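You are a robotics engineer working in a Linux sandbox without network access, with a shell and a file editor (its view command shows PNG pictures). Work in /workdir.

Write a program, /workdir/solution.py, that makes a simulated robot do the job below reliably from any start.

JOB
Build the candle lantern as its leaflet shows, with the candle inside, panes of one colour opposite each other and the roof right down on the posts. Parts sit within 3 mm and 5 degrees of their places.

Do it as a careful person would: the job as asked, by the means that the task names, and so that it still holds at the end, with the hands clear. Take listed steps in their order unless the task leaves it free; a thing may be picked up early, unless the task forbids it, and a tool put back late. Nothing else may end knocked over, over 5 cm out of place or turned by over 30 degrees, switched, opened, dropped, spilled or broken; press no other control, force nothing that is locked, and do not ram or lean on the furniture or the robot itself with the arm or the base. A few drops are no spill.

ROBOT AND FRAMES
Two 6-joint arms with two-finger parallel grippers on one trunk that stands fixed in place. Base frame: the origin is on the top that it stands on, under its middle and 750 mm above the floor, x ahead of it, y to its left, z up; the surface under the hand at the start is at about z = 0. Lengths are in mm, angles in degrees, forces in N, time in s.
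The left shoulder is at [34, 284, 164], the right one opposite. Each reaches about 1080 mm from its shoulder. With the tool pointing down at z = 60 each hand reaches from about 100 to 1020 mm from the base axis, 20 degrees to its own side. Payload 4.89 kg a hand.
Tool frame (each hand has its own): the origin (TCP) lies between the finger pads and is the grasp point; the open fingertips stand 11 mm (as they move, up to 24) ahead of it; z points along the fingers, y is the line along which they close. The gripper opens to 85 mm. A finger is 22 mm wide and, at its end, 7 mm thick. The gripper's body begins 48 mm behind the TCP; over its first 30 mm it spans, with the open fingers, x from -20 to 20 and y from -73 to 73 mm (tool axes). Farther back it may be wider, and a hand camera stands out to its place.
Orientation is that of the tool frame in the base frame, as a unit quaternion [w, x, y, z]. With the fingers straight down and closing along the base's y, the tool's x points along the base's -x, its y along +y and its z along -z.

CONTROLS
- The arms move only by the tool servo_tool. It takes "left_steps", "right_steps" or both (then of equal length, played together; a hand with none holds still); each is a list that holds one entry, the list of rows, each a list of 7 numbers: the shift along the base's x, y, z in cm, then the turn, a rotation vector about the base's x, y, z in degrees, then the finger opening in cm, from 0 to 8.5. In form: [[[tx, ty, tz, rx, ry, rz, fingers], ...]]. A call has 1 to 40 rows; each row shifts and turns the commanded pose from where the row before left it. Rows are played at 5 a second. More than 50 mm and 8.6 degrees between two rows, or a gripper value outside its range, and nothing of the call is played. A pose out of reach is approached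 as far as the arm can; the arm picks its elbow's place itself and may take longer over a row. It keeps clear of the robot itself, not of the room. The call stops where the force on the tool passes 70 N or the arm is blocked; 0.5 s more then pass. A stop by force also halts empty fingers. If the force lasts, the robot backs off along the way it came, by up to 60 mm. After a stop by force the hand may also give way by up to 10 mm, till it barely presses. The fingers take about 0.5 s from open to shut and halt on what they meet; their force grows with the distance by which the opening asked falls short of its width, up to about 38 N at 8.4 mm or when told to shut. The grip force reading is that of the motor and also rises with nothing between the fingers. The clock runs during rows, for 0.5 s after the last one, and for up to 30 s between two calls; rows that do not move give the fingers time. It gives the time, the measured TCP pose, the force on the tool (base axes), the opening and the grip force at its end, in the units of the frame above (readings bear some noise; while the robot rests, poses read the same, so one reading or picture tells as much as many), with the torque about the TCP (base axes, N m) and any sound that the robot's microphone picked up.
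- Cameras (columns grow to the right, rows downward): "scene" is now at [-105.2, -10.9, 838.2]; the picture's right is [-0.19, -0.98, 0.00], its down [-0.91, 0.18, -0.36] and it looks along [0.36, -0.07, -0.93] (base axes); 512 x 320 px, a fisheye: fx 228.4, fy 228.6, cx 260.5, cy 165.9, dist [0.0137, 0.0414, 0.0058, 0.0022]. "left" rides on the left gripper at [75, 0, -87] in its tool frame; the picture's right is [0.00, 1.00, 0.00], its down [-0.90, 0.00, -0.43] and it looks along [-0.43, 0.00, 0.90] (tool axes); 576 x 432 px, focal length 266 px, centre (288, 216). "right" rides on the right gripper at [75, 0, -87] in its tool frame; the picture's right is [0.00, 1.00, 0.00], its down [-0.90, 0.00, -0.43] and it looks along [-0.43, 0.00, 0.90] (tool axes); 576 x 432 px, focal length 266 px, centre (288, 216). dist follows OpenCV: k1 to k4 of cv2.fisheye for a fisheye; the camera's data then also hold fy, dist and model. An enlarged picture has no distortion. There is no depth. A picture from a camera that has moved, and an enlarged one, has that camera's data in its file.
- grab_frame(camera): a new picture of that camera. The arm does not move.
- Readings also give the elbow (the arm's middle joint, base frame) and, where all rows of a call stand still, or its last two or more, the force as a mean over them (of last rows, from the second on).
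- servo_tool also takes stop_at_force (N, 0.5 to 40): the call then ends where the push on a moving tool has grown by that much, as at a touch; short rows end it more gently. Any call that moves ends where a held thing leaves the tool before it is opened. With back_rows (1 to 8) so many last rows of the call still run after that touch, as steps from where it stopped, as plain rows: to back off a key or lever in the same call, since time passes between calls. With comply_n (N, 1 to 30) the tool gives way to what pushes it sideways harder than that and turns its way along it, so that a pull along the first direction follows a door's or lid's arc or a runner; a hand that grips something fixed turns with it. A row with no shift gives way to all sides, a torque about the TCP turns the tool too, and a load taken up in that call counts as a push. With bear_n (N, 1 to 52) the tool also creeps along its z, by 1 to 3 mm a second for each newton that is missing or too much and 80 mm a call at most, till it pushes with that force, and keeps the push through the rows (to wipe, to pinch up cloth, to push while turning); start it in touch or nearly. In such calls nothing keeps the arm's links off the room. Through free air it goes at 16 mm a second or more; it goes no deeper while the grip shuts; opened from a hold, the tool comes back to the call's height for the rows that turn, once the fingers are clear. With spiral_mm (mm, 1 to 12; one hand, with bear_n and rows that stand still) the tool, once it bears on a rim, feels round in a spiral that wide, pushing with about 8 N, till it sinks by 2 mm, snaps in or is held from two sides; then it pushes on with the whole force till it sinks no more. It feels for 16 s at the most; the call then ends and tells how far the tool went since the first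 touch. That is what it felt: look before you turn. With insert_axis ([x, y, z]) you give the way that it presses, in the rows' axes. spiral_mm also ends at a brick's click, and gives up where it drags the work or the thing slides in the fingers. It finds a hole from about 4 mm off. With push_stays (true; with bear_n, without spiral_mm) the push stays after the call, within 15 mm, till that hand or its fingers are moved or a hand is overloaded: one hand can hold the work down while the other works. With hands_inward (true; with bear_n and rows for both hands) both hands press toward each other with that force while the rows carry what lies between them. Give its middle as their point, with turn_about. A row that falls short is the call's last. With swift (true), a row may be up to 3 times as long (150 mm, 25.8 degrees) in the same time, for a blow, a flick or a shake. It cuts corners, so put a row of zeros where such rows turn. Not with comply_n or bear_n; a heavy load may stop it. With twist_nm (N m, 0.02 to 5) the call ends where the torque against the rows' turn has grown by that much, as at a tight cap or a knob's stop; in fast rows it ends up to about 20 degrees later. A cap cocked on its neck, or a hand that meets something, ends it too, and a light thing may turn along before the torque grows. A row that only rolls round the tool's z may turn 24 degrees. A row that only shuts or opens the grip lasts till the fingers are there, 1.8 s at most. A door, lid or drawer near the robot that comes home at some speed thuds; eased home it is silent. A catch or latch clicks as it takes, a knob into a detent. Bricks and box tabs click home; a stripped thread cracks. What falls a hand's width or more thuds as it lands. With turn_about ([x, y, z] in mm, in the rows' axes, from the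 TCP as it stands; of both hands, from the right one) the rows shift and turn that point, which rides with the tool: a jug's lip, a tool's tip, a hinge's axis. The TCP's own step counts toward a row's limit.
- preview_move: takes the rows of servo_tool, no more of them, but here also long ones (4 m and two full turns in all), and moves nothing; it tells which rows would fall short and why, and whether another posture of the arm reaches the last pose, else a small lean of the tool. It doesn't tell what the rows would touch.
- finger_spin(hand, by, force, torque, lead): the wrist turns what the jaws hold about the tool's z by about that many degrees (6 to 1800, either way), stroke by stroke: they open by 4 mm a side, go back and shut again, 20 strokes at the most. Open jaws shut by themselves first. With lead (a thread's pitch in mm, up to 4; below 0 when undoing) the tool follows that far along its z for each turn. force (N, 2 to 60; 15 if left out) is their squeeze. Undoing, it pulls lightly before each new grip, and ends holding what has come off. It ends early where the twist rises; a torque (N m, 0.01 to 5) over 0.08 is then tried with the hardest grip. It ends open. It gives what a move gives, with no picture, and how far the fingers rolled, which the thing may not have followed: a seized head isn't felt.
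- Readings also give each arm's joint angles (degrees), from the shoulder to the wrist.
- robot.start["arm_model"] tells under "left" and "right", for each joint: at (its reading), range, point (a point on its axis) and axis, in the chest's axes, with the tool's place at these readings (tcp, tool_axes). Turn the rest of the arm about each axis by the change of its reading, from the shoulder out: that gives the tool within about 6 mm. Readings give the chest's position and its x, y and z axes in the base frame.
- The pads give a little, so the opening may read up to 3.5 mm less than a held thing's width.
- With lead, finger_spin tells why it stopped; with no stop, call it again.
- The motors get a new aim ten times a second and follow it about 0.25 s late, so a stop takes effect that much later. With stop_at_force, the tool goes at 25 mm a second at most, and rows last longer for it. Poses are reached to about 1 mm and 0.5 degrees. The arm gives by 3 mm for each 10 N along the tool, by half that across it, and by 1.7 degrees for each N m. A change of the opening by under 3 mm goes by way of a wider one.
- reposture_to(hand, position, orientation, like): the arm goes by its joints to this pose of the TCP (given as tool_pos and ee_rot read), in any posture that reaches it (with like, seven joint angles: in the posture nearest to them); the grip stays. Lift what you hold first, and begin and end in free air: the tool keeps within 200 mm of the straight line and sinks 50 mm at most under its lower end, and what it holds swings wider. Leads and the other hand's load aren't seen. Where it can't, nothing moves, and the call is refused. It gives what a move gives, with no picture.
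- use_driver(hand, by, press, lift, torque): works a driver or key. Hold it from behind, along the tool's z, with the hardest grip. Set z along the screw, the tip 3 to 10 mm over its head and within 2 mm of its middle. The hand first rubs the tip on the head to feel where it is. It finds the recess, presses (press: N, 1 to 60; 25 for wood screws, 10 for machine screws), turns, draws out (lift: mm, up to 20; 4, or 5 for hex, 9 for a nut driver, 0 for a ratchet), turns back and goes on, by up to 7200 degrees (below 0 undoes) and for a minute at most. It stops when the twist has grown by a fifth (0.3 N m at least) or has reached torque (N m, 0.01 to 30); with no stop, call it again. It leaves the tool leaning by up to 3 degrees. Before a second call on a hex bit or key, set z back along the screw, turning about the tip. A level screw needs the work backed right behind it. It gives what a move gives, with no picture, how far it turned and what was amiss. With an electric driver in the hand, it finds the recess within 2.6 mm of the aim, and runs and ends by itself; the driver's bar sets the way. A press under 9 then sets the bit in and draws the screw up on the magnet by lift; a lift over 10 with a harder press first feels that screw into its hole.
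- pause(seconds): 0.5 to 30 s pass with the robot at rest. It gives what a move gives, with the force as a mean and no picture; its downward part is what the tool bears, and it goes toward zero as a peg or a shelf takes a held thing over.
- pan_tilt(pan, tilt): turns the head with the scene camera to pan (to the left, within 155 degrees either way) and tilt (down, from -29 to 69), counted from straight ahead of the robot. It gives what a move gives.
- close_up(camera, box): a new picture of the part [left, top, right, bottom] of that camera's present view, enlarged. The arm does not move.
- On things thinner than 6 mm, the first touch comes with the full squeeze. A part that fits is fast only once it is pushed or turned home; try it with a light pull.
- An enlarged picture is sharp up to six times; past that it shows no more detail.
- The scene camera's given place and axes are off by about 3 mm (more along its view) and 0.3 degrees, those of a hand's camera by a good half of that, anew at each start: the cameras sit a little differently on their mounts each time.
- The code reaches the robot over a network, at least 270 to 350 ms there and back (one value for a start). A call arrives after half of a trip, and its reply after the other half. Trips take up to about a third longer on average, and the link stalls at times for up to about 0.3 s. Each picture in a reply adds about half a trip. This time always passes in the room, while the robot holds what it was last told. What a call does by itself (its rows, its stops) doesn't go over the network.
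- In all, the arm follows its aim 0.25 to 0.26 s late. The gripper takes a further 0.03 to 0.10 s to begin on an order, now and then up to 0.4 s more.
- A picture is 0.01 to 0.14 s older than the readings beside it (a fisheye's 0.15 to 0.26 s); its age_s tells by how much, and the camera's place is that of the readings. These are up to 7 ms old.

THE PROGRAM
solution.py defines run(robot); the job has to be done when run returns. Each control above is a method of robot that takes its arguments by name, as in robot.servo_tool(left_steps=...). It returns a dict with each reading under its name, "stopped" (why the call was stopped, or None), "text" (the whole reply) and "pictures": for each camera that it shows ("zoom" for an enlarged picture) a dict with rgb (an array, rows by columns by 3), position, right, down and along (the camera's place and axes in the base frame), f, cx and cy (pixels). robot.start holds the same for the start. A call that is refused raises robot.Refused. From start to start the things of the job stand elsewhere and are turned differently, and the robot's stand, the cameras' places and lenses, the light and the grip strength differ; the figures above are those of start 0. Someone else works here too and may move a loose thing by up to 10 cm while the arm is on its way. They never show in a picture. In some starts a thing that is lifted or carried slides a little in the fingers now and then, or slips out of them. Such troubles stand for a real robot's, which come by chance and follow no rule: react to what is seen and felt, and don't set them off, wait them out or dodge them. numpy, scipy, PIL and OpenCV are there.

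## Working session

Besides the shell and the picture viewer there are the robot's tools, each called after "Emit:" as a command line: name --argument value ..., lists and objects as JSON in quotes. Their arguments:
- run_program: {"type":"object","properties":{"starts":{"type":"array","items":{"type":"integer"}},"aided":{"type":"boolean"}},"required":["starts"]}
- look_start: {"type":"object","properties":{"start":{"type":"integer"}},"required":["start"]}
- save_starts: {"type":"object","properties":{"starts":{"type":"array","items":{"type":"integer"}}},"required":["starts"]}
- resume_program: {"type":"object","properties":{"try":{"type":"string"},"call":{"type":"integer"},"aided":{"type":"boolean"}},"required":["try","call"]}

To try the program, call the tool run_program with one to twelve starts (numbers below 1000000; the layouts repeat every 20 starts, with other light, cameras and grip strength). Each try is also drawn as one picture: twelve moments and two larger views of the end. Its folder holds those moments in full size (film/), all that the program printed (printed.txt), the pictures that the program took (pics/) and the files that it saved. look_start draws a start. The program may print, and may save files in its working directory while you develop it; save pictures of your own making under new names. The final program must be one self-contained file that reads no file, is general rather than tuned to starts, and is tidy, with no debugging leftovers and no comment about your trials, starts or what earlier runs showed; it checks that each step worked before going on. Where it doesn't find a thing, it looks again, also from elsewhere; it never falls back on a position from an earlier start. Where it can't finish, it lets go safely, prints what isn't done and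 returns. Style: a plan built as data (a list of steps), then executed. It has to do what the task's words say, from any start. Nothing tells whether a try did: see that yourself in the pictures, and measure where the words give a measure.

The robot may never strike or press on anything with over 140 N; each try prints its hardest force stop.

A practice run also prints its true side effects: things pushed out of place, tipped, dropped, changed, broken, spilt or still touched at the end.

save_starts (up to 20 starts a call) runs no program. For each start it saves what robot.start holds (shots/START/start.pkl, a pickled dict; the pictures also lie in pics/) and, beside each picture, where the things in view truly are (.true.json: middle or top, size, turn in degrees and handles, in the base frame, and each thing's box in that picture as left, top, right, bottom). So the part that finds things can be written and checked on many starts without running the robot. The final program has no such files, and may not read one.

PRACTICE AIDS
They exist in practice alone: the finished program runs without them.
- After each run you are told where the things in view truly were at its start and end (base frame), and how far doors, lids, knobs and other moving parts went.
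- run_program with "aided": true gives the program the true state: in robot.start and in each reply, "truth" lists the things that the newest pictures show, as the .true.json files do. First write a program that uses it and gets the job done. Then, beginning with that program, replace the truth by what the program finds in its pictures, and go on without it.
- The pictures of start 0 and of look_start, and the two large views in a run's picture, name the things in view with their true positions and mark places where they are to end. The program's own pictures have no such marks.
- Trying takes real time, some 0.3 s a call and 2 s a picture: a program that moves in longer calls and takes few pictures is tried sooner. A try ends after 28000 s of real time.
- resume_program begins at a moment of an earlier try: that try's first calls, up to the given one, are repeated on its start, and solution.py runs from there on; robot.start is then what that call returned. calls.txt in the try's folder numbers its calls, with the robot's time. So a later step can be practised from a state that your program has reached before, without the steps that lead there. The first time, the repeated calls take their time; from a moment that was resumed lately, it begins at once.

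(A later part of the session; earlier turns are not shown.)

Emit:
run_program --starts '[1048,1049,1050,1051,1052,1053,1054,1055]'

```text
start 1048: the program ran to its end; ended at 773 s after 512 calls; force stops 0; side effects: none; picture: runs/051_start1048/film.png
truly, at the start (base frame, mm): lantern base middle [289.0, -70.0, 14.0], turned 4.0 degrees; lantern post middle [415.0, 142.0, 69.0], turned -97.0 degrees; lantern post middle [422.0, 201.0, 69.0], turned -97.0 degrees; lantern post middle [363.0, 208.0, 69.0], turned -97.0 degrees; lantern post middle [356.0, 149.0, 69.0], turned -97.0 degrees; lantern pane middle [201.0, -330.0, 56.0], turned -63.0 degrees; lantern pane middle [244.0, -309.0, 56.0], turned -63.0 degrees; lantern pane middle [329.0, -265.0, 56.0], turned -63.0 degrees; lantern pane middle [286.0, -287.0, 56.0], turned -63.0 degrees; lantern candle middle [143.0, -149.0, 28.0], turned 76.0 degrees; lantern roof middle [182.0, 98.0, 32.0], turned -7.0 degrees; lantern leaflet middle [542.0, -173.0, 133.0], turned -76.0 degrees; post block middle [389.0, 175.0, 14.0], turned -97.0 degrees; pane block middle [265.0, -298.0, 13.0], turned -63.0 degrees; rod block middle [340.0, 395.0, 20.0], turned -90.0 degrees
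truly, at the end (base frame, mm): lantern base middle [289.0, -70.0, 14.0], turned 4.0 degrees; lantern post middle [331.0, -107.0, 69.0], turned -86.0 degrees; lantern post middle [252.0, -112.0, 69.0], turned -86.0 degrees; lantern post middle [246.0, -33.0, 69.0], turned -86.0 degrees; lantern post middle [326.0, -27.0, 69.0], turned -87.0 degrees; lantern pane middle [285.0, -30.0, 76.0], turned 4.0 degrees; lantern pane middle [291.0, -109.0, 76.0], turned 4.0 degrees; lantern pane middle [248.0, -72.0, 76.0], turned 94.0 degrees; lantern candle middle [288.0, -70.0, 51.0], turned -167.0 degrees; lantern roof middle [289.0, -70.0, 152.0], turned 4.0 degrees; wick rod middle [369.0, 366.0, 71.0], turned 90.0 degrees; wick rod middle [367.0, 422.0, 71.0], turned 90.0 degrees; wick rod middle [313.0, 368.0, 71.0], turned 90.0 degrees; lantern leaflet middle [542.0, -173.0, 133.0], turned -76.0 degrees; wick rod middle [311.0, 422.0, 71.0], turned 90.0 degrees; post block middle [389.0, 176.0, 14.0], turned -96.0 degrees
candle into the round recess: the candle slid in the fingers
amber pane 2 between the posts: the pane slid in the fingers
The lantern is built.

start 1049: the program ran to its end; ended at 647 s after 431 calls; force stops 0; side effects: none; picture: runs/051_start1049/film.png
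truly, at the start (base frame, mm): lantern base middle [412.0, -20.0, 14.0], turned 141.0 degrees; lantern post middle [433.0, 210.0, 69.0], turned -84.0 degrees; lantern post middle [427.0, 270.0, 69.0], turned -84.0 degrees; lantern post middle [368.0, 264.0, 69.0], turned -84.0 degrees; lantern post middle [374.0, 204.0, 69.0], turned -84.0 degrees; lantern pane middle [298.0, -194.0, 56.0], turned -109.0 degrees; lantern pane middle [343.0, -210.0, 56.0], turned -109.0 degrees; lantern pane middle [434.0, -242.0, 56.0], turned -109.0 degrees; lantern pane middle [388.0, -226.0, 56.0], turned -109.0 degrees; lantern candle middle [195.0, -4.0, 28.0], turned 58.0 degrees; lantern roof middle [210.0, 226.0, 32.0], turned -60.0 degrees; wick rod middle [419.0, 416.0, 71.0], turned 90.0 degrees; wick rod middle [417.0, 472.0, 71.0], turned 90.0 degrees; lantern leaflet middle [623.0, 13.0, 133.0], turned -85.0 degrees; rod block middle [390.0, 445.0, 20.0], turned -90.0 degrees; post block middle [400.0, 237.0, 14.0], turned -84.0 degrees
truly, at the end (base frame, mm): lantern base middle [412.0, -20.0, 14.0], turned 141.0 degrees; lantern post middle [418.0, -76.0, 69.0], turned -129.0 degrees; lantern post middle [468.0, -14.0, 69.0], turned -129.0 degrees; lantern post middle [406.0, 37.0, 69.0], turned -129.0 degrees; lantern post middle [356.0, -26.0, 69.0], turned -129.0 degrees; lantern pane middle [387.0, -51.0, 76.0], turned 141.0 degrees; lantern pane middle [381.0, 6.0, 76.0], turned -128.0 degrees; lantern pane middle [438.0, 11.0, 76.0], turned 141.0 degrees; lantern pane middle [443.0, -44.0, 76.0], turned -129.0 degrees; lantern candle middle [413.0, -19.0, 51.0], turned 61.0 degrees; lantern roof middle [411.0, -19.0, 152.0], turned -129.0 degrees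; wick rod middle [419.0, 416.0, 71.0], turned 90.0 degrees; wick rod middle [363.0, 418.0, 71.0], turned 90.0 degrees; wick rod middle [361.0, 472.0, 71.0], turned 90.0 degrees; post block middle [400.0, 237.0, 14.0], turned -85.0 degrees; pane block middle [365.0, -218.0, 13.0], turned -109.0 degrees
The lantern is built.

start 1050: the program ran to its end; ended at 718 s after 476 calls; force stops 0; side effects: none; picture: runs/051_start1050/film.png
truly, at the start (base frame, mm): lantern base middle [264.0, -40.0, 14.0], turned -60.0 degrees; lantern post middle [286.0, 106.0, 69.0], turned -88.0 degrees; lantern post middle [283.0, 166.0, 69.0], turned -88.0 degrees; lantern post middle [223.0, 164.0, 69.0], turned -88.0 degrees; lantern post middle [226.0, 104.0, 69.0], turned -88.0 degrees; lantern pane middle [174.0, -242.0, 56.0], turned -97.0 degrees; lantern pane middle [221.0, -248.0, 56.0], turned -97.0 degrees; lantern pane middle [317.0, -259.0, 56.0], turned -97.0 degrees; lantern pane middle [269.0, -253.0, 56.0], turned -97.0 degrees; lantern candle middle [80.0, -68.0, 28.0], turned 102.0 degrees; lantern roof middle [55.0, 129.0, 32.0], turned 166.0 degrees; lantern leaflet middle [473.0, -30.0, 133.0], turned -93.0 degrees; pane block middle [245.0, -250.0, 13.0], turned -97.0 degrees; post block middle [254.0, 135.0, 14.0], turned -88.0 degrees
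truly, at the end (base frame, mm): lantern base middle [264.0, -40.0, 14.0], turned -60.0 degrees; lantern post middle [250.0, -94.0, 69.0], turned -151.0 degrees; lantern post middle [209.0, -25.0, 69.0], turned -150.0 degrees; lantern post middle [278.0, 15.0, 69.0], turned -150.0 degrees; lantern post middle [319.0, -54.0, 69.0], turned -60.0 degrees; lantern pane middle [244.0, -4.0, 76.0], turned 30.0 degrees; lantern pane middle [299.0, -21.0, 76.0], turned 120.0 degrees; lantern pane middle [284.0, -74.0, 76.0], turned -150.0 degrees; lantern pane middle [229.0, -59.0, 76.0], turned -60.0 degrees; lantern candle middle [264.0, -40.0, 51.0], turned 169.0 degrees; lantern roof middle [264.0, -40.0, 152.0], turned 120.0 degrees; wick rod middle [269.0, 416.0, 71.0], turned 90.0 degrees; wick rod middle [267.0, 472.0, 71.0], turned 90.0 degrees; lantern leaflet middle [473.0, -30.0, 133.0], turned -93.0 degrees; wick rod middle [212.0, 418.0, 71.0], turned 90.0 degrees; wick rod middle [211.0, 472.0, 71.0], turned 90.0 degrees
The lantern is built.

start 1051: the program ran to its end; ended at 674 s after 453 calls; force stops 0; side effects: none; picture: runs/051_start1051/film.png
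truly, at the start (base frame, mm): lantern base middle [219.0, -89.0, 14.0], turned -140.0 degrees; lantern post middle [355.0, 76.0, 69.0], turned -93.0 degrees; lantern post middle [358.0, 136.0, 69.0], turned -93.0 degrees; lantern post middle [298.0, 140.0, 69.0], turned -93.0 degrees; lantern post middle [295.0, 80.0, 69.0], turned -93.0 degrees; lantern pane middle [226.0, -261.0, 56.0], turned -89.0 degrees; lantern pane middle [274.0, -260.0, 56.0], turned -89.0 degrees; lantern pane middle [370.0, -258.0, 56.0], turned -89.0 degrees; lantern pane middle [322.0, -259.0, 56.0], turned -89.0 degrees; lantern candle middle [119.0, -227.0, 28.0], turned -38.0 degrees; lantern roof middle [170.0, 167.0, 32.0], turned -106.0 degrees; lantern leaflet middle [516.0, -86.0, 133.0], turned -88.0 degrees; post block middle [327.0, 108.0, 14.0], turned -93.0 degrees; wick rod middle [319.0, 366.0, 71.0], turned 90.0 degrees; wick rod middle [263.0, 368.0, 71.0], turned 90.0 degrees; pane block middle [298.0, -260.0, 13.0], turned -89.0 degrees
truly, at the end (base frame, mm): lantern base middle [219.0, -89.0, 14.0], turned -140.0 degrees; lantern post middle [214.0, -146.0, 69.0], turned -141.0 degrees; lantern post middle [163.0, -84.0, 69.0], turned -140.0 degrees; lantern post middle [224.0, -33.0, 69.0], turned -140.0 degrees; lantern post middle [275.0, -95.0, 69.0], turned -140.0 degrees; lantern pane middle [193.0, -58.0, 76.0], turned 40.0 degrees; lantern pane middle [249.0, -64.0, 76.0], turned 130.0 degrees; lantern pane middle [244.0, -121.0, 76.0], turned -140.0 degrees; lantern pane middle [188.0, -114.0, 76.0], turned -51.0 degrees; lantern candle middle [219.0, -88.0, 51.0], turned 13.0 degrees; lantern roof middle [219.0, -90.0, 152.0], turned -141.0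 degrees; wick rod middle [319.0, 366.0, 71.0], turned 90.0 degrees; wick rod middle [317.0, 422.0, 71.0], turned 90.0 degrees; wick rod middle [263.0, 368.0, 71.0], turned 90.0 degrees; wick rod middle [261.0, 422.0, 71.0], turned 90.0 degrees; lantern leaflet middle [516.0, -86.0, 133.0], turned -88.0 degrees
The lantern is built.

start 1052: the program ran to its end; ended at 680 s after 458 calls; force stops 0; side effects: none; picture: runs/051_start1052/film.png
truly, at the start (base frame, mm): lantern base middle [369.0, -26.0, 14.0], turned -123.0 degrees; lantern post middle [403.0, 194.0, 69.0], turned -87.0 degrees; lantern post middle [399.0, 253.0, 69.0], turned -87.0 degrees; lantern post middle [340.0, 250.0, 69.0], turned -87.0 degrees; lantern post middle [343.0, 190.0, 69.0], turned -87.0 degrees; lantern pane middle [256.0, -265.0, 56.0], turned -86.0 degrees; lantern pane middle [303.0, -261.0, 56.0], turned -86.0 degrees; lantern pane middle [399.0, -254.0, 56.0], turned -86.0 degrees; lantern pane middle [351.0, -258.0, 56.0], turned -86.0 degrees; lantern candle middle [122.0, -96.0, 28.0], turned -124.0 degrees; lantern roof middle [87.0, 136.0, 32.0], turned 121.0 degrees; lantern leaflet middle [597.0, -59.0, 133.0], turned -92.0 degrees; wick rod middle [369.0, 416.0, 71.0], turned 90.0 degrees; wick rod middle [313.0, 418.0, 71.0], turned 90.0 degrees; wick rod middle [367.0, 472.0, 71.0], turned 90.0 degrees; post block middle [371.0, 222.0, 14.0], turned -87.0 degrees
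truly, at the end (base frame, mm): lantern base middle [369.0, -26.0, 14.0], turned -123.0 degrees; lantern post middle [380.0, -82.0, 69.0], turned -123.0 degrees; lantern post middle [424.0, -15.0, 69.0], turned -123.0 degrees; lantern post middle [357.0, 29.0, 69.0], turned -123.0 degrees; lantern post middle [313.0, -38.0, 69.0], turned -124.0 degrees; lantern pane middle [391.0, 8.0, 76.0], turned -33.0 degrees; lantern pane middle [303.0, -261.0, 56.0], turned -86.0 degrees; lantern pane middle [442.0, -250.0, 20.0], turned -86.0 degrees; lantern pane middle [351.0, -258.0, 56.0], turned -86.0 degrees; lantern candle middle [369.0, -27.0, 51.0], turned -109.0 degrees; lantern roof middle [87.0, 136.0, 32.0], turned 121.0 degrees; wick rod middle [369.0, 416.0, 71.0], turned 90.0 degrees; wick rod middle [313.0, 418.0, 71.0], turned 90.0 degrees; wick rod middle [367.0, 472.0, 71.0], turned 90.0 degrees; post block middle [371.0, 222.0, 14.0], turned -86.0 degrees; pane block middle [327.0, -259.0, 13.0], turned -86.0 degrees
amber pane 2 between the posts: the right arm stopped short: stopped in row 1 (right hand): the held thing left the tool; the commanded pose is now the measured one
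amber pane 2 between the posts: the fingers missed the pane
amber pane 2 between the posts: the fingers missed the pane
amber pane 2 between the posts: cannot find the pane
amber pane 2 between the posts: cannot find the pane
amber pane 2 between the posts: cannot find the pane
Giving up, as it failed 6 times. Not done: amber pane 2 between the posts; blue pane 1 between the posts; blue pane 2 between the posts; roof down on the posts

start 1053: the program ran to its end; ended at 663 s after 437 calls; force stops 0; side effects: none; picture: runs/051_start1053/film.png
truly, at the start (base frame, mm): lantern base middle [418.0, -29.0, 14.0], turned 152.0 degrees; lantern post middle [458.0, 223.0, 69.0], turned -68.0 degrees; lantern post middle [435.0, 279.0, 69.0], turned -68.0 degrees; lantern post middle [379.0, 256.0, 69.0], turned -68.0 degrees; lantern post middle [402.0, 200.0, 69.0], turned -68.0 degrees; lantern pane middle [276.0, -211.0, 56.0], turned -99.0 degrees; lantern pane middle [324.0, -219.0, 56.0], turned -99.0 degrees; lantern pane middle [418.0, -234.0, 56.0], turned -99.0 degrees; lantern pane middle [371.0, -226.0, 56.0], turned -99.0 degrees; lantern candle middle [259.0, 19.0, 28.0], turned 30.0 degrees; lantern roof middle [139.0, 91.0, 32.0], turned -149.0 degrees; wick rod middle [419.0, 416.0, 71.0], turned 90.0 degrees; lantern leaflet middle [629.0, -81.0, 133.0], turned -86.0 degrees; wick rod middle [363.0, 418.0, 71.0], turned 90.0 degrees; wick rod middle [417.0, 472.0, 71.0], turned 90.0 degrees; post block middle [418.0, 240.0, 14.0], turned -68.0 degrees
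truly, at the end (base frame, mm): lantern base middle [418.0, -29.0, 14.0], turned 152.0 degrees; lantern post middle [434.0, -83.0, 69.0], turned -118.0 degrees; lantern post middle [364.0, -45.0, 69.0], turned -118.0 degrees; lantern post middle [402.0, 26.0, 69.0], turned -118.0 degrees; lantern post middle [472.0, -12.0, 69.0], turned -118.0 degrees; lantern pane middle [398.0, -63.0, 76.0], turned 152.0 degrees; lantern pane middle [382.0, -10.0, 76.0], turned -118.0 degrees; lantern pane middle [437.0, 6.0, 76.0], turned 152.0 degrees; lantern pane middle [453.0, -47.0, 76.0], turned -119.0 degrees; lantern candle middle [418.0, -28.0, 51.0], turned 13.0 degrees; lantern roof middle [418.0, -28.0, 152.0], turned 152.0 degrees; wick rod middle [419.0, 416.0, 71.0], turned 90.0 degrees; wick rod middle [363.0, 418.0, 71.0], turned 90.0 degrees; wick rod middle [361.0, 472.0, 71.0], turned 90.0 degrees; post block middle [418.0, 240.0, 14.0], turned -68.0 degrees; pane block middle [347.0, -222.0, 13.0], turned -99.0 degrees
The lantern is built.

start 1054: the program ran to its end; ended at 728 s after 491 calls; force stops 0; side effects: none; picture: runs/051_start1054/film.png
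truly, at the start (base frame, mm): lantern base middle [394.0, -44.0, 14.0], turned 171.0 degrees; lantern post middle [451.0, 122.0, 69.0], turned -93.0 degrees; lantern post middle [455.0, 182.0, 69.0], turned -93.0 degrees; lantern post middle [395.0, 185.0, 69.0], turned -93.0 degrees; lantern post middle [392.0, 125.0, 69.0], turned -93.0 degrees; lantern pane middle [236.0, -220.0, 56.0], turned -87.0 degrees; lantern pane middle [284.0, -217.0, 56.0], turned -87.0 degrees; lantern pane middle [380.0, -213.0, 56.0], turned -87.0 degrees; lantern pane middle [332.0, -215.0, 56.0], turned -87.0 degrees; lantern candle middle [283.0, -120.0, 28.0], turned 62.0 degrees; lantern roof middle [207.0, 38.0, 32.0], turned 132.0 degrees; lantern leaflet middle [612.0, -38.0, 133.0], turned -89.0 degrees; post block middle [423.0, 154.0, 14.0], turned -93.0 degrees; pane block middle [308.0, -216.0, 13.0], turned -87.0 degrees; wick rod middle [419.0, 416.0, 71.0], turned 90.0 degrees; wick rod middle [363.0, 418.0, 71.0], turned 90.0 degrees
truly, at the end (base frame, mm): lantern base middle [394.0, -44.0, 14.0], turned 171.0 degrees; lantern post middle [428.0, -89.0, 69.0], turned -99.0 degrees; lantern post middle [349.0, -77.0, 69.0], turned -99.0 degrees; lantern post middle [361.0, 2.0, 69.0], turned -99.0 degrees; lantern post middle [440.0, -10.0, 69.0], turned -99.0 degrees; lantern pane middle [400.0, -5.0, 76.0], turned -9.0 degrees; lantern pane middle [355.0, -38.0, 76.0], turned -99.0 degrees; lantern pane middle [388.0, -83.0, 76.0], turned 171.0 degrees; lantern pane middle [434.0, -50.0, 76.0], turned -99.0 degrees; lantern candle middle [394.0, -43.0, 51.0], turned 58.0 degrees; lantern roof middle [394.0, -44.0, 152.0], turned 81.0 degrees; wick rod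 middle [419.0, 416.0, 71.0], turned 90.0 degrees; wick rod middle [363.0, 418.0, 71.0], turned 90.0 degrees; wick rod middle [361.0, 472.0, 71.0], turned 90.0 degrees; post block middle [423.0, 154.0, 14.0], turned -92.0 degrees; rod block middle [390.0, 445.0, 20.0], turned -90.0 degrees
amber pane 2 between the posts: the pane slid in the fingers
The lantern is built.

start 1055: the program ran to its end; ended at 657 s after 443 calls; force stops 0; side effects: none; picture: runs/051_start1055/film.png
truly, at the start (base frame, mm): lantern base middle [373.0, -24.0, 14.0], turned -100.0 degrees; lantern post middle [464.0, 116.0, 69.0], turned -83.0 degrees; lantern post middle [457.0, 175.0, 69.0], turned -83.0 degrees; lantern post middle [398.0, 169.0, 69.0], turned -83.0 degrees; lantern post middle [405.0, 109.0, 69.0], turned -83.0 degrees; lantern pane middle [261.0, -257.0, 56.0], turned -88.0 degrees; lantern pane middle [309.0, -255.0, 56.0], turned -88.0 degrees; lantern pane middle [405.0, -252.0, 56.0], turned -88.0 degrees; lantern pane middle [357.0, -254.0, 56.0], turned -88.0 degrees; lantern candle middle [215.0, -26.0, 28.0], turned -67.0 degrees; lantern roof middle [189.0, 146.0, 32.0], turned 103.0 degrees; post block middle [431.0, 142.0, 14.0], turned -83.0 degrees; lantern leaflet middle [620.0, -23.0, 133.0], turned -87.0 degrees; wick rod middle [419.0, 416.0, 71.0], turned 90.0 degrees; rod block middle [390.0, 445.0, 20.0], turned -90.0 degrees; pane block middle [333.0, -254.0, 13.0], turned -88.0 degrees
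truly, at the end (base frame, mm): lantern base middle [373.0, -24.0, 14.0], turned -100.0 degrees; lantern post middle [405.0, -70.0, 69.0], turned -100.0 degrees; lantern post middle [326.0, -56.0, 69.0], turned -100.0 degrees; lantern post middle [340.0, 23.0, 69.0], turned -100.0 degrees; lantern post middle [419.0, 8.0, 69.0], turned -101.0 degrees; lantern pane middle [366.0, -64.0, 76.0], turned 170.0 degrees; lantern pane middle [333.0, -18.0, 76.0], turned 80.0 degrees; lantern pane middle [379.0, 16.0, 76.0], turned -10.0 degrees; lantern pane middle [412.0, -32.0, 76.0], turned 80.0 degrees; lantern candle middle [373.0, -23.0, 51.0], turned -40.0 degrees; lantern roof middle [372.0, -24.0, 152.0], turned 80.0 degrees; wick rod middle [419.0, 416.0, 71.0], turned 90.0 degrees; wick rod middle [363.0, 418.0, 71.0], turned 90.0 degrees; wick rod middle [361.0, 472.0, 71.0], turned 90.0 degrees; pane block middle [333.0, -255.0, 13.0], turned -88.0 degrees; post block middle [431.0, 142.0, 14.0], turned -84.0 degrees
The lantern is built.
```

View /workdir/runs/051_start1052/film.png

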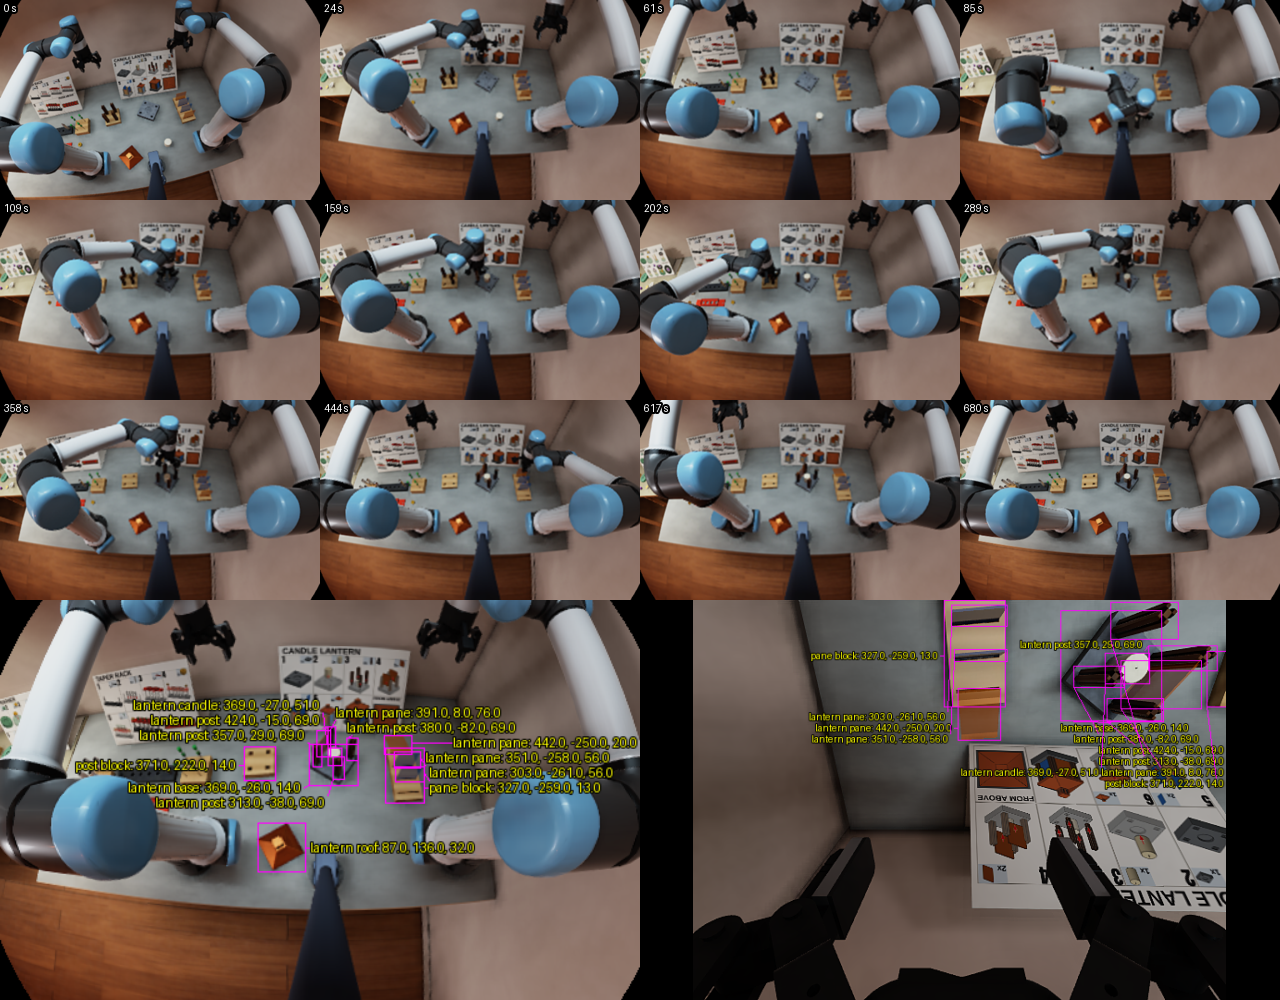

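```bash
cd /workdir; ls runs/051_start1052 runs/051_start1052/film; ls runs/051_start1052/pics | wc -l; cat runs/051_start1052/printed.txt; grep -n "left the tool" runs/051_start1052/calls.txt; head -5 runs/051_start1052/calls.txt; wc -l src/*; cat mk.sh
```

```text
runs/051_start1052:
calls.txt
film
film.png
pics
printed.txt
solution.py

runs/051_start1052/film:
00_0s.png
01_24s.png
02_61s.png
03_85s.png
04_109s.png
05_159s.png
06_202s.png
07_289s.png
08_358s.png
09_444s.png
10_617s.png
11_680s.png
218
amber pane 2 between the posts: the right arm stopped short: stopped in row 1 (right hand): the held thing left the tool; the commanded pose is now the measured one
amber pane 2 between the posts: the fingers missed the pane
amber pane 2 between the posts: the fingers missed the pane
amber pane 2 between the posts: cannot find the pane
amber pane 2 between the posts: cannot find the pane
amber pane 2 between the posts: cannot find the pane
Giving up, as it failed 6 times. Not done: amber pane 2 between the posts; blue pane 1 between the posts; blue pane 2 between the posts; roof down on the posts
1 0.2 s preview_move
2 1.3 s servo_tool
3 1.6 s preview_move
4 2.9 s servo_tool
5 4.5 s pan_tilt
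   98 src/a_geom.py
  129 src/b_kit.py
  191 src/c_edges.py
  144 src/d_arm.py
  243 src/e_room.py
  122 src/f_chart.py
  163 src/g_eyes.py
  282 src/h_work.py
   29 src/i_plan.py
 1401 total
#!/bin/bash
cd /workdir
python3 -c "
import glob
open('final.py','w').write('\n\n\n'.join(open(f).read().strip('\n') for f in sorted(glob.glob('src/*.py')))+'\n')"
if [ "$1" = final ]; then cp final.py solution.py; else cat final.py dbg.py $1 > solution.py; fi
python3 -c "exec(open('solution.py').read())" && wc final.py
```

```bash
cd /workdir && cp solution.py solution_050.keep && cp -r src src_050 && cat src/a_geom.py src/b_kit.py src/c_edges.py
```

```text
"""Builds the candle lantern as its leaflet shows: candle, four posts, amber panes, blue panes, roof.

The kit is found in the cameras' pictures, roughly by its colours and then exactly by its outlines. For each step
of PLAN an arm, a hold and a clear way are chosen. The part is taken, looked at in the fingers, felt into its seat
and looked at again. After any trouble the table is surveyed anew and the step is repeated.
"""
import heapq
import itertools
from contextlib import contextmanager
from dataclasses import dataclass, field
from functools import cache

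import cv2
import numpy as np
from scipy.optimize import least_squares
from scipy.spatial import ConvexHull
from scipy.spatial.transform import Rotation

# ---------------------------------------------------------------- frames (mm, degrees)

X, Y, Z = np.eye(3)
DOWN = np.diag([-1.0, 1.0, -1.0])


class Trouble(Exception):
    """A step did not go as it should; it may be tried again."""


def turn(vector):
    """Rotation matrix of a rotation vector."""
    return cv2.Rodrigues(np.radians(np.array(vector, float)))[0]


def turn_vector(matrix):
    return Rotation.from_matrix(matrix).as_rotvec(degrees=True)


def wrap(angle, period=360.0):
    return (angle + period / 2) % period - period / 2


def length(vector):
    return np.linalg.norm(vector, axis=-1)


def unit(vector):
    return vector / np.maximum(length(vector), 1e-9)[..., None]


class Pose:
    """A place p and axes R (as columns)."""

    def __init__(self, p=(0, 0, 0), R=np.eye(3)):
        self.p, self.R = np.array(p, float), np.array(R, float)

    def __call__(self, points):
        return np.asarray(points, float) @ self.R.T + self.p

    def __mul__(self, other):
        return Pose(self(other.p), self.R @ other.R)

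    def inverse(self):
        back = np.linalg.inv(self.R)
        return Pose(-back @ self.p, back)

    def shifted(self, by):
        return Pose(self.p + by, self.R)

    def at_height(self, z):
        return Pose([self.p[0], self.p[1], z], self.R)

    def nudged(self, step):
        """The pose after a shift and a turn (six numbers) in its own axes."""
        return self * Pose(step[:3], turn(step[3:]))

    @property
    def yaw(self):
        return np.degrees(np.arctan2(self.R[1, 0] - self.R[0, 1], self.R[0, 0] + self.R[1, 1]))


def upright(x, y, z=0.0, yaw=0.0):
    return Pose([x, y, z], turn(Z * yaw))


def angle_between(a, b):
    return np.degrees(np.arccos(np.clip(((a.R * b.R).sum() - 1) / 2, -1, 1)))


def hand_pose(p, yaw, lean=0.0, roll=0.0):
    """Fingers down, turned by yaw, then leaning about the closing line (camera up if positive)."""
    return Pose(p, turn(Z * yaw) @ turn(Y * lean) @ turn(X * roll) @ DOWN)


def hand_angles(pose):
    """Yaw, lean and roll."""
    R = pose.R @ DOWN
    return np.degrees([np.arctan2(R[1, 0], R[0, 0]), np.arcsin(np.clip(-R[2, 0], -1, 1)), np.arctan2(R[2, 1], R[2, 2])])

# ---------------------------------------------------------------- the kit

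QUARTERS = [upright(0, 0, 0, yaw) for yaw in (0, 90, 180, 270)]
BLOCK_SOCKETS = [quarter * upright(30, 30, 9) for quarter in QUARTERS]
RACK_SLOTS = [upright(0, y, 8) for y in (-72, -24, 24, 72)]
RECESS = upright(0, 0, 23)
BASE_SOCKETS = [quarter * upright(40, 40, 9) for quarter in QUARTERS]
GROOVES = [quarter * upright(0, 40, 28) for quarter in QUARTERS]
POST_TOPS = upright(0, 0, 120)


def rectangle(long, wide, z, at=(0, 0)):
    return [(at[0] + i * long / 2, at[1] + j * wide / 2, z) for i, j in ((1, 1), (-1, 1), (-1, -1), (1, -1))]


def circle(diameter, z):
    return [(diameter / 2 * np.cos(a), diameter / 2 * np.sin(a), z) for a in np.radians(range(0, 360, 15))]


class Solid:
    """A convex piece of one stuff, given by rings of corners."""

    def __init__(self, stuff, *rings):
        self.stuff, self.corners = stuff, np.vstack(rings).astype(float)
        self.planes = np.unique(ConvexHull(self.corners).equations.round(4), axis=0)


def box(stuff, long, wide, low, high, at=(0, 0)):
    return Solid(stuff, rectangle(long, wide, low, at), rectangle(long, wide, high, at))


@dataclass(eq=False)
class Kind:
    """A sort of thing. Its origin is the middle of its foot."""
    name: str
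    size: tuple
    symmetry: int               # it looks the same after a turn by this angle
    solids: list = ()
    signs: dict = None          # for each tint, points of it that show the tint ("no ..." for those that don't)
    grip_height: float = 0      # of the grasp point above the foot
    width: float = 0            # between the fingers
    opening: float = 0          # of the fingers round it
    depth: float = 0            # how far a part travels inside its seat in the lantern, or in this holder
    rises: tuple = (0,)         # by how much higher it may be gripped
    most_lean: int = 32         # of the hand that grips it
    press: float = 14           # N, with which it is tried at its seat's rim
    swing: float = 0            # by how much it may swing between the pads when its foot meets something

    def balls(self):
        """Rows of x, y, z and radius, in its own axes, that about fill it."""
        size = np.array(self.size, float)
        radius = max(10, size.min() / 2)
        lines = [np.linspace(-half, half, 1 + int(np.ceil(half / radius)))
                 for half in np.maximum(size / 2 - radius * 0.7, 0)]
        return np.array([[x, y, z + size[2] / 2, radius] for x, y, z in itertools.product(*lines)])


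def border(long, wide, z):
    """Points along the sides of a rectangle."""
    return [(i * long / 2, j * wide / 2, z) for k in (-0.7, 0, 0.7) for i, j in ((k, 1), (k, -1), (1, k), (-1, k))]


BASE = Kind("base", (116, 116, 28), 90,
            [box("slate", 116, 116, 0, 27.4)] + [box("hole", 13.8, 13.8, 27.4, 27.5, seat.p) for seat in BASE_SOCKETS],
            {"slate": border(104, 104, 28), "no slate": border(140, 140, 28), "spot": rectangle(80, 80, 28)})
BLOCK = Kind("post block", (104, 104, 28), 90,
             [box("wood", 104.5, 104.5, 0, 28)] + [box("hole", 13.8, 13.8, 28, 28.1, seat.p) for seat in BLOCK_SOCKETS],
             {"wood": border(92, 92, 28), "no wood": border(128, 128, 28)}, depth=19)
RACK = Kind("pane rack", (92, 192, 26), 180,
            [box("wood", 92.5, 193, 0, 26.2)] + [box("hole", 72, 4.4, 26.2, 26.3, seat.p) for seat in RACK_SLOTS],
            {"wood": border(80, 180, 28) + border(80, 90, 28), "no wood": border(116, 216, 28)}, depth=18)
CANDLE = Kind("candle", (40, 40, 55), 30,
              [Solid("wax", circle(37, 0), circle(40, 1.5), circle(40, 54.5), circle(39, 55))],
              {"wax": circle(28, 55)[::3], "no wax": circle(60, 55)[::3]},
              grip_height=38, width=40, opening=62, depth=5, most_lean=48)
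POST = Kind("post", (18, 18, 119), 90,
            [Solid("dark", rectangle(11.8, 11.8, 0), rectangle(12.5, 12.5, 19)), box("dark", 8, 8, 19, 119)]
            + [Solid("dark", *(rectangle(side, side, z, quarter([5.5, 5.5, 0])) for side, z in
                               ((7, 19), (7, 115), (4, 119)))) for quarter in QUARTERS],
            {"dark": [(0, 0, 46), (0, 0, 101)]}, grip_height=100, width=18, opening=36, depth=19, press=10, swing=5)
PANE = Kind("pane", (70, 3, 96), 180, [box("glass", 70, 3, 0, 96)], {},
            grip_height=84, width=3, opening=20, depth=100, rises=(0, 15), press=8)
ROOF = Kind("roof", (107, 107, 64), 90,
            [Solid("copper", rectangle(106.5, 106.5, 0), rectangle(106.5, 106.5, 11), rectangle(30, 30, 40)),
             box("copper", 26, 26, 40, 64)],
            {"copper": border(90, 90, 14) + rectangle(50, 50, 28), "no copper": border(128, 128, 14)},
            grip_height=65, width=26, opening=50, depth=8)


@dataclass(eq=False)
class Thing:
    kind: Kind
    place: Pose = None          # in the axes of what carries it; None until it is found
    on: object = None           # another thing or an arm; None for the table
    colour: str = ""
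    taken: float = 0            # how far along the fingers its foot was when they shut
    chances: dict = field(default_factory=dict)     # that it is in this holder and seat, should it get lost

    @property
    def found(self):
        return self.place is not None and getattr(self.on, "found", True)

    @property
    def pose(self):
        return self.on.pose * self.place if self.on else self.place

    @pose.setter
    def pose(self, pose):
        self.place = self.on.pose.inverse() * pose if self.on else pose

    @property
    def slide(self):
        return self.place.p[2] - self.taken

    @property
    def middle(self):
        return self.pose(Z * self.kind.size[2] / 2)

    @property
    def corners(self):
        long, wide, high = self.kind.size
        return self.pose(rectangle(long, wide, 0) + rectangle(long, wide, high))

    def distance(self, points):
        """From the box round the thing."""
        beyond = np.abs((points - self.middle) @ self.pose.R) - np.array(self.kind.size) / 2
        return length(np.maximum(beyond, 0)) + np.minimum(beyond.max(-1), 0)


# ---------------------------------------------------------------- measuring by outlines

CAMERA_MOUNT = Pose([75, 0, -88], turn(-25.47 * Y) @ turn(90 * Z))
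MOUNT_DOUBT = np.array([2, 2, 2, 0.25, 0.25, 0.25])
WIDE_OPEN = 85.0
BRIGHT, WARM, RED = np.array([[1 / 3, 1 / 3, 1 / 3], [1, 0, -1], [1, -1, 0]])
# For each stuff: the mix of log colours that steps up by 1 or more at its outline, except against these.
CUES = {"dark": (-BRIGHT / 0.25, ("hole", "hand")),
        "hole": (-BRIGHT / 0.2, ("dark", "hand")),
        "wood": (WARM / 0.25, ("dark", "hole", "amber", "copper")),
        "copper": ((WARM + RED) / 0.6, ("amber",)),
        "wax": ((WARM + BRIGHT) / 0.25, ("wood", "amber", "copper")),
        "amber": (WARM / 0.2, ("copper",)),
        "blue": (-WARM / 0.2, ())}


def fingertip(opening):
    return 24 - 13 * (opening / WIDE_OPEN) ** 2


def gripper(opening):
    """The gripper's shape, in the tool's axes."""
    half, tip = opening / 2, fingertip(opening)
    finger = [(22, half, half + 7.5, tip), (23, half, half + 19, tip - 38)]
    links = [(39, half + 1, half + 16, tip - 44), (40, 6, 20, -82), (26, half + 18, half + 37, tip - 52),
             (26, 40, 62, -90)]
    solids = [Solid("hand", *(rectangle(wide, outer - inner, z, (0, side * (inner + outer) / 2))
                              for wide, inner, outer, z in rings)) for side in (1, -1) for rings in (finger, links)]
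    return Kind("gripper", (40, 146, 100), 180, solids + [box("hand", 75, 80, -140, -78)])


class View:
    """A picture and the camera that took it."""

    def __init__(self, picture, arm=None):
        self.logs = np.log(picture["rgb"].astype(np.float32) + 15)
        self.size = np.array(self.logs.shape[1::-1])
        self.f, self.centre = picture["f"], np.array([picture["cx"], picture["cy"]]) - 0.5
        self.camera = Pose(picture["position"], np.transpose([picture[axis] for axis in ("right", "down", "along")]))
        self.hand, self.slopes = [], {}
        if arm:
            self.tool, self.camera = arm.pose, arm.pose * arm.mount
            self.hand = [Thing(gripper(arm.width), arm.pose)]

    def project(self, points, camera=None):
        local = (camera or self.camera).inverse()(points)
        return local[..., :2] / np.maximum(local[..., 2:], 1) * self.f + self.centre

    def shows(self, pixels, margin=4):
        return ((pixels > margin) & (pixels < self.size - 1 - margin)).all(-1)

    def cast(self, pixels, things):
        """The distance and the stuff of what is seen at each pixel."""
        rays = unit(np.column_stack([(pixels - self.centre) / self.f, np.ones(len(pixels))])) @ self.camera.R.T
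        distances, stuffs = [np.full(len(pixels), 1e4)], ["table"]
        for thing in things + self.hand:
            pose = thing.pose
            eye, local = pose.inverse()(self.camera.p), rays @ pose.R
            for solid in thing.kind.solids:
                facing = solid.planes[:, :3] @ local.T + 1e-12
                reach = -(solid.planes[:, :3] @ eye + solid.planes[:, 3])[:, None] / facing
                enter, leave = np.where(facing < 0, reach, 0).max(0), np.where(facing > 0, reach, 1e4).min(0)
                distances.append(np.where(enter < leave, enter, np.inf))
                stuffs.append(thing.colour or solid.stuff)
        return np.min(distances, 0), np.array(stuffs)[np.argmin(distances, 0)]

    def steps(self, edges, pixels, blur):
        """The step in each edge point's cue, into its solid, at these pixels (trial, point, 2)."""
        found = np.zeros(pixels.shape[:2])
        for stuff in set(edges.stuffs):
            if (stuff, blur) not in self.slopes:
                cue = cv2.GaussianBlur(self.logs @ CUES[stuff][0].astype(np.float32), (0, 0), blur)
                slopes = [cv2.Scharr(cue, -1, *order) for order in ((1, 0), (0, 1))]
                self.slopes[stuff, blur] = np.dstack(slopes) * np.float32(np.hypot(blur, 1.2) * 2.5 / 32)
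            own = edges.stuffs == stuff
            slope = cv2.remap(self.slopes[stuff, blur], pixels[:, own].astype(np.float32), None, cv2.INTER_CUBIC)
            found[:, own] = -(slope * edges.normals[own]).sum(-1)
        return found


class Edges:
    """Points of a thing's outline, and of what stands on it, that a view should show."""

    def __init__(self, view, things, subject, ends=False):
        """With ends: only the outline's upper and lower end in the picture, and each counts as much."""
        points, normals, stuffs = [np.zeros((0, 3))], [np.zeros((0, 2))], []
        for thing in [subject] + [thing for thing in things if thing.on is subject and thing.kind is POST]:
            for solid in thing.kind.solids:
                stuff, corners = thing.colour or solid.stuff, thing.pose(solid.corners)
                if stuff not in CUES or view.camera.inverse()(corners)[:, 2].min() < 20:
                    continue
                pixels = view.project(corners)
                hull = cv2.convexHull(pixels.astype(np.float32), returnPoints=False)[:, 0]
                for a, b in zip(hull, np.roll(hull, -1)):
                    along = pixels[b] - pixels[a]
                    count = int(min(length(along), 400) / (3 if ends else 5) + 0.75)
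                    shares = (np.arange(count) + 0.5) / max(count, 1)
                    points.append(corners[a] + np.outer(shares, corners[b] - corners[a]))
                    normals.append(np.tile(unit(along)[::-1] * [1, -1], (count, 1)))
                    stuffs += [stuff] * count
        points, normals, stuffs = np.vstack(points), np.vstack(normals), np.array(stuffs, str)
        pixels = view.project(points)
        (_, distance), (inside, outside) = (np.split(part, 2) for part in
                                            view.cast(np.vstack([pixels - normals, pixels + 3 * normals]), things))
        keep = view.shows(pixels) & (inside == stuffs) & (outside != stuffs)
        keep &= distance > length(points - view.camera.p) - 10
        for stuff, (_, rivals) in CUES.items():
            keep &= (stuffs != stuff) | ~np.isin(outside, rivals)
        if ends:
            keep &= np.abs(normals[:, 1]) > 0.7
        self.view, self.normals, self.stuffs = view, normals[keep], stuffs[keep]
        group = (self.normals[:, 1] > 0).astype(int) * ends
        self.shares = 1 / np.bincount(group, minlength=1)[group] / max(len(set(group)), 1)
        self.points = subject.pose.inverse()(points[keep])
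        play = np.where(self.stuffs == "dark", 0.9, 0.4)        # the posts stand loosely in their sockets
        self.slack = np.maximum(1, play * view.f / length(points[keep] - view.camera.p))

    def match(self, pose, reach=3.0):
        """Finds the picture's edge next to each point, and how clear it is."""
        offsets = np.arange(-reach, reach + 0.01, 0.2)
        pixels = self.view.project(pose(self.points)) + np.outer(offsets, self.slack)[..., None] * self.normals
        steps = self.view.steps(self, pixels, 1.0)
        self.found = pixels[steps.argmax(0), np.arange(len(self.points))]
        self.strengths = np.maximum(steps.max(0), 0) * (np.abs(offsets[steps.argmax(0)]) < reach - 0.1)
        self.weights = np.minimum(self.strengths, 1)

    def misses(self, pose, camera=None):
        return ((self.view.project(pose(self.points), camera) - self.found) * self.normals).sum(1) / self.slack


@dataclass
class Fit:
    pose: Pose
    support: float = 0          # the share of the outline that is where it should be
    contrast: float = 0         # the same, with each point counted by how stark its edge is
    edges: Edges = None


def fit(view, things, subject, spans, pivot=None, ends=False):
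    """Lays a thing's outline on a view, by shifts and turns of up to spans in the pivot's axes."""
    kept, start = subject.place, subject.pose
    pivot = pivot or start
    axes = np.diag(np.array(spans, float))[np.nonzero(spans)]

    def pose_at(shares):
        return pivot.nudged(shares @ axes) * pivot.inverse() * start

    shares, scales, stride = np.zeros(len(axes)), np.ones(len(axes)), np.inf
    while True:
        subject.place = kept * start.inverse() * pose_at(shares)
        edges = Edges(view, things, subject, ends)
        subject.place = kept
        if len(edges.points) < (2 if ends else 12):
            return Fit(start)
        if stride <= 1.5:
            break
        pixels = view.project(pose_at(shares)(edges.points))
        drifts = np.array([view.project(pose_at(shares + axis)(edges.points)) - pixels for axis in np.diag(scales)])
        reaches = np.maximum(length(drifts).max(1), 1)
        stride = max(1, (np.prod(2 * reaches) * max(len(pixels), 30) / 150000) ** (1 / len(axes)))
        counts = np.ceil(reaches / stride).astype(int)
        grid = np.array(list(itertools.product(*(np.linspace(-1, 1, 2 * count + 1) for count in counts))))
        steps = view.steps(edges, pixels + np.tensordot(grid, drifts, 1), max(1, round(0.5 * stride)))
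        trials = shares + grid * scales
        scores = np.tanh(np.maximum(steps, -0.5) / 2.5) @ edges.shares - 0.08 * (trials ** 2).sum(1)
        shares = np.clip(trials[scores.argmax()], -2, 2)
        scales *= np.minimum(1.3 / counts, 0.7)
    worth = np.sqrt(edges.shares * min(len(edges.shares), 4 if ends else 100))
    for reach in (3.0, 2.0):
        edges.match(pose_at(shares), reach)
        shares = least_squares(lambda x: np.append(edges.misses(pose_at(x)) * edges.weights * worth, x), shares,
                               bounds=(-2.5, 2.5), loss="soft_l1", f_scale=0.7, xtol=1e-3).x
    pose = pose_at(shares)
    shares = edges.shares * (np.abs(edges.misses(pose)) < 1.5)
    return Fit(pose, (edges.weights > 0.5) @ shares, np.tanh(edges.strengths / 2.5) @ shares, edges)


def adjust_mount(mount, fits):
    """The camera's place on the tool, and the pose of a thing on the table, from fits of it in several views."""
    def pose_at(x):
        return fits[0].pose.at_height(0).nudged([x[6], x[7], 0, 0, 0, x[8]])

    def misses(x):
        return np.concatenate([x[:6] / MOUNT_DOUBT * 2] + [
            edges.misses(pose_at(x), edges.view.tool * mount.nudged(x[:6])) * edges.weights
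            for edges in (one.edges for one in fits)])

    x = least_squares(misses, least_squares(misses, np.zeros(9)).x, loss="soft_l1", f_scale=0.7).x
    return mount.nudged(x[:6]), pose_at(x)
```

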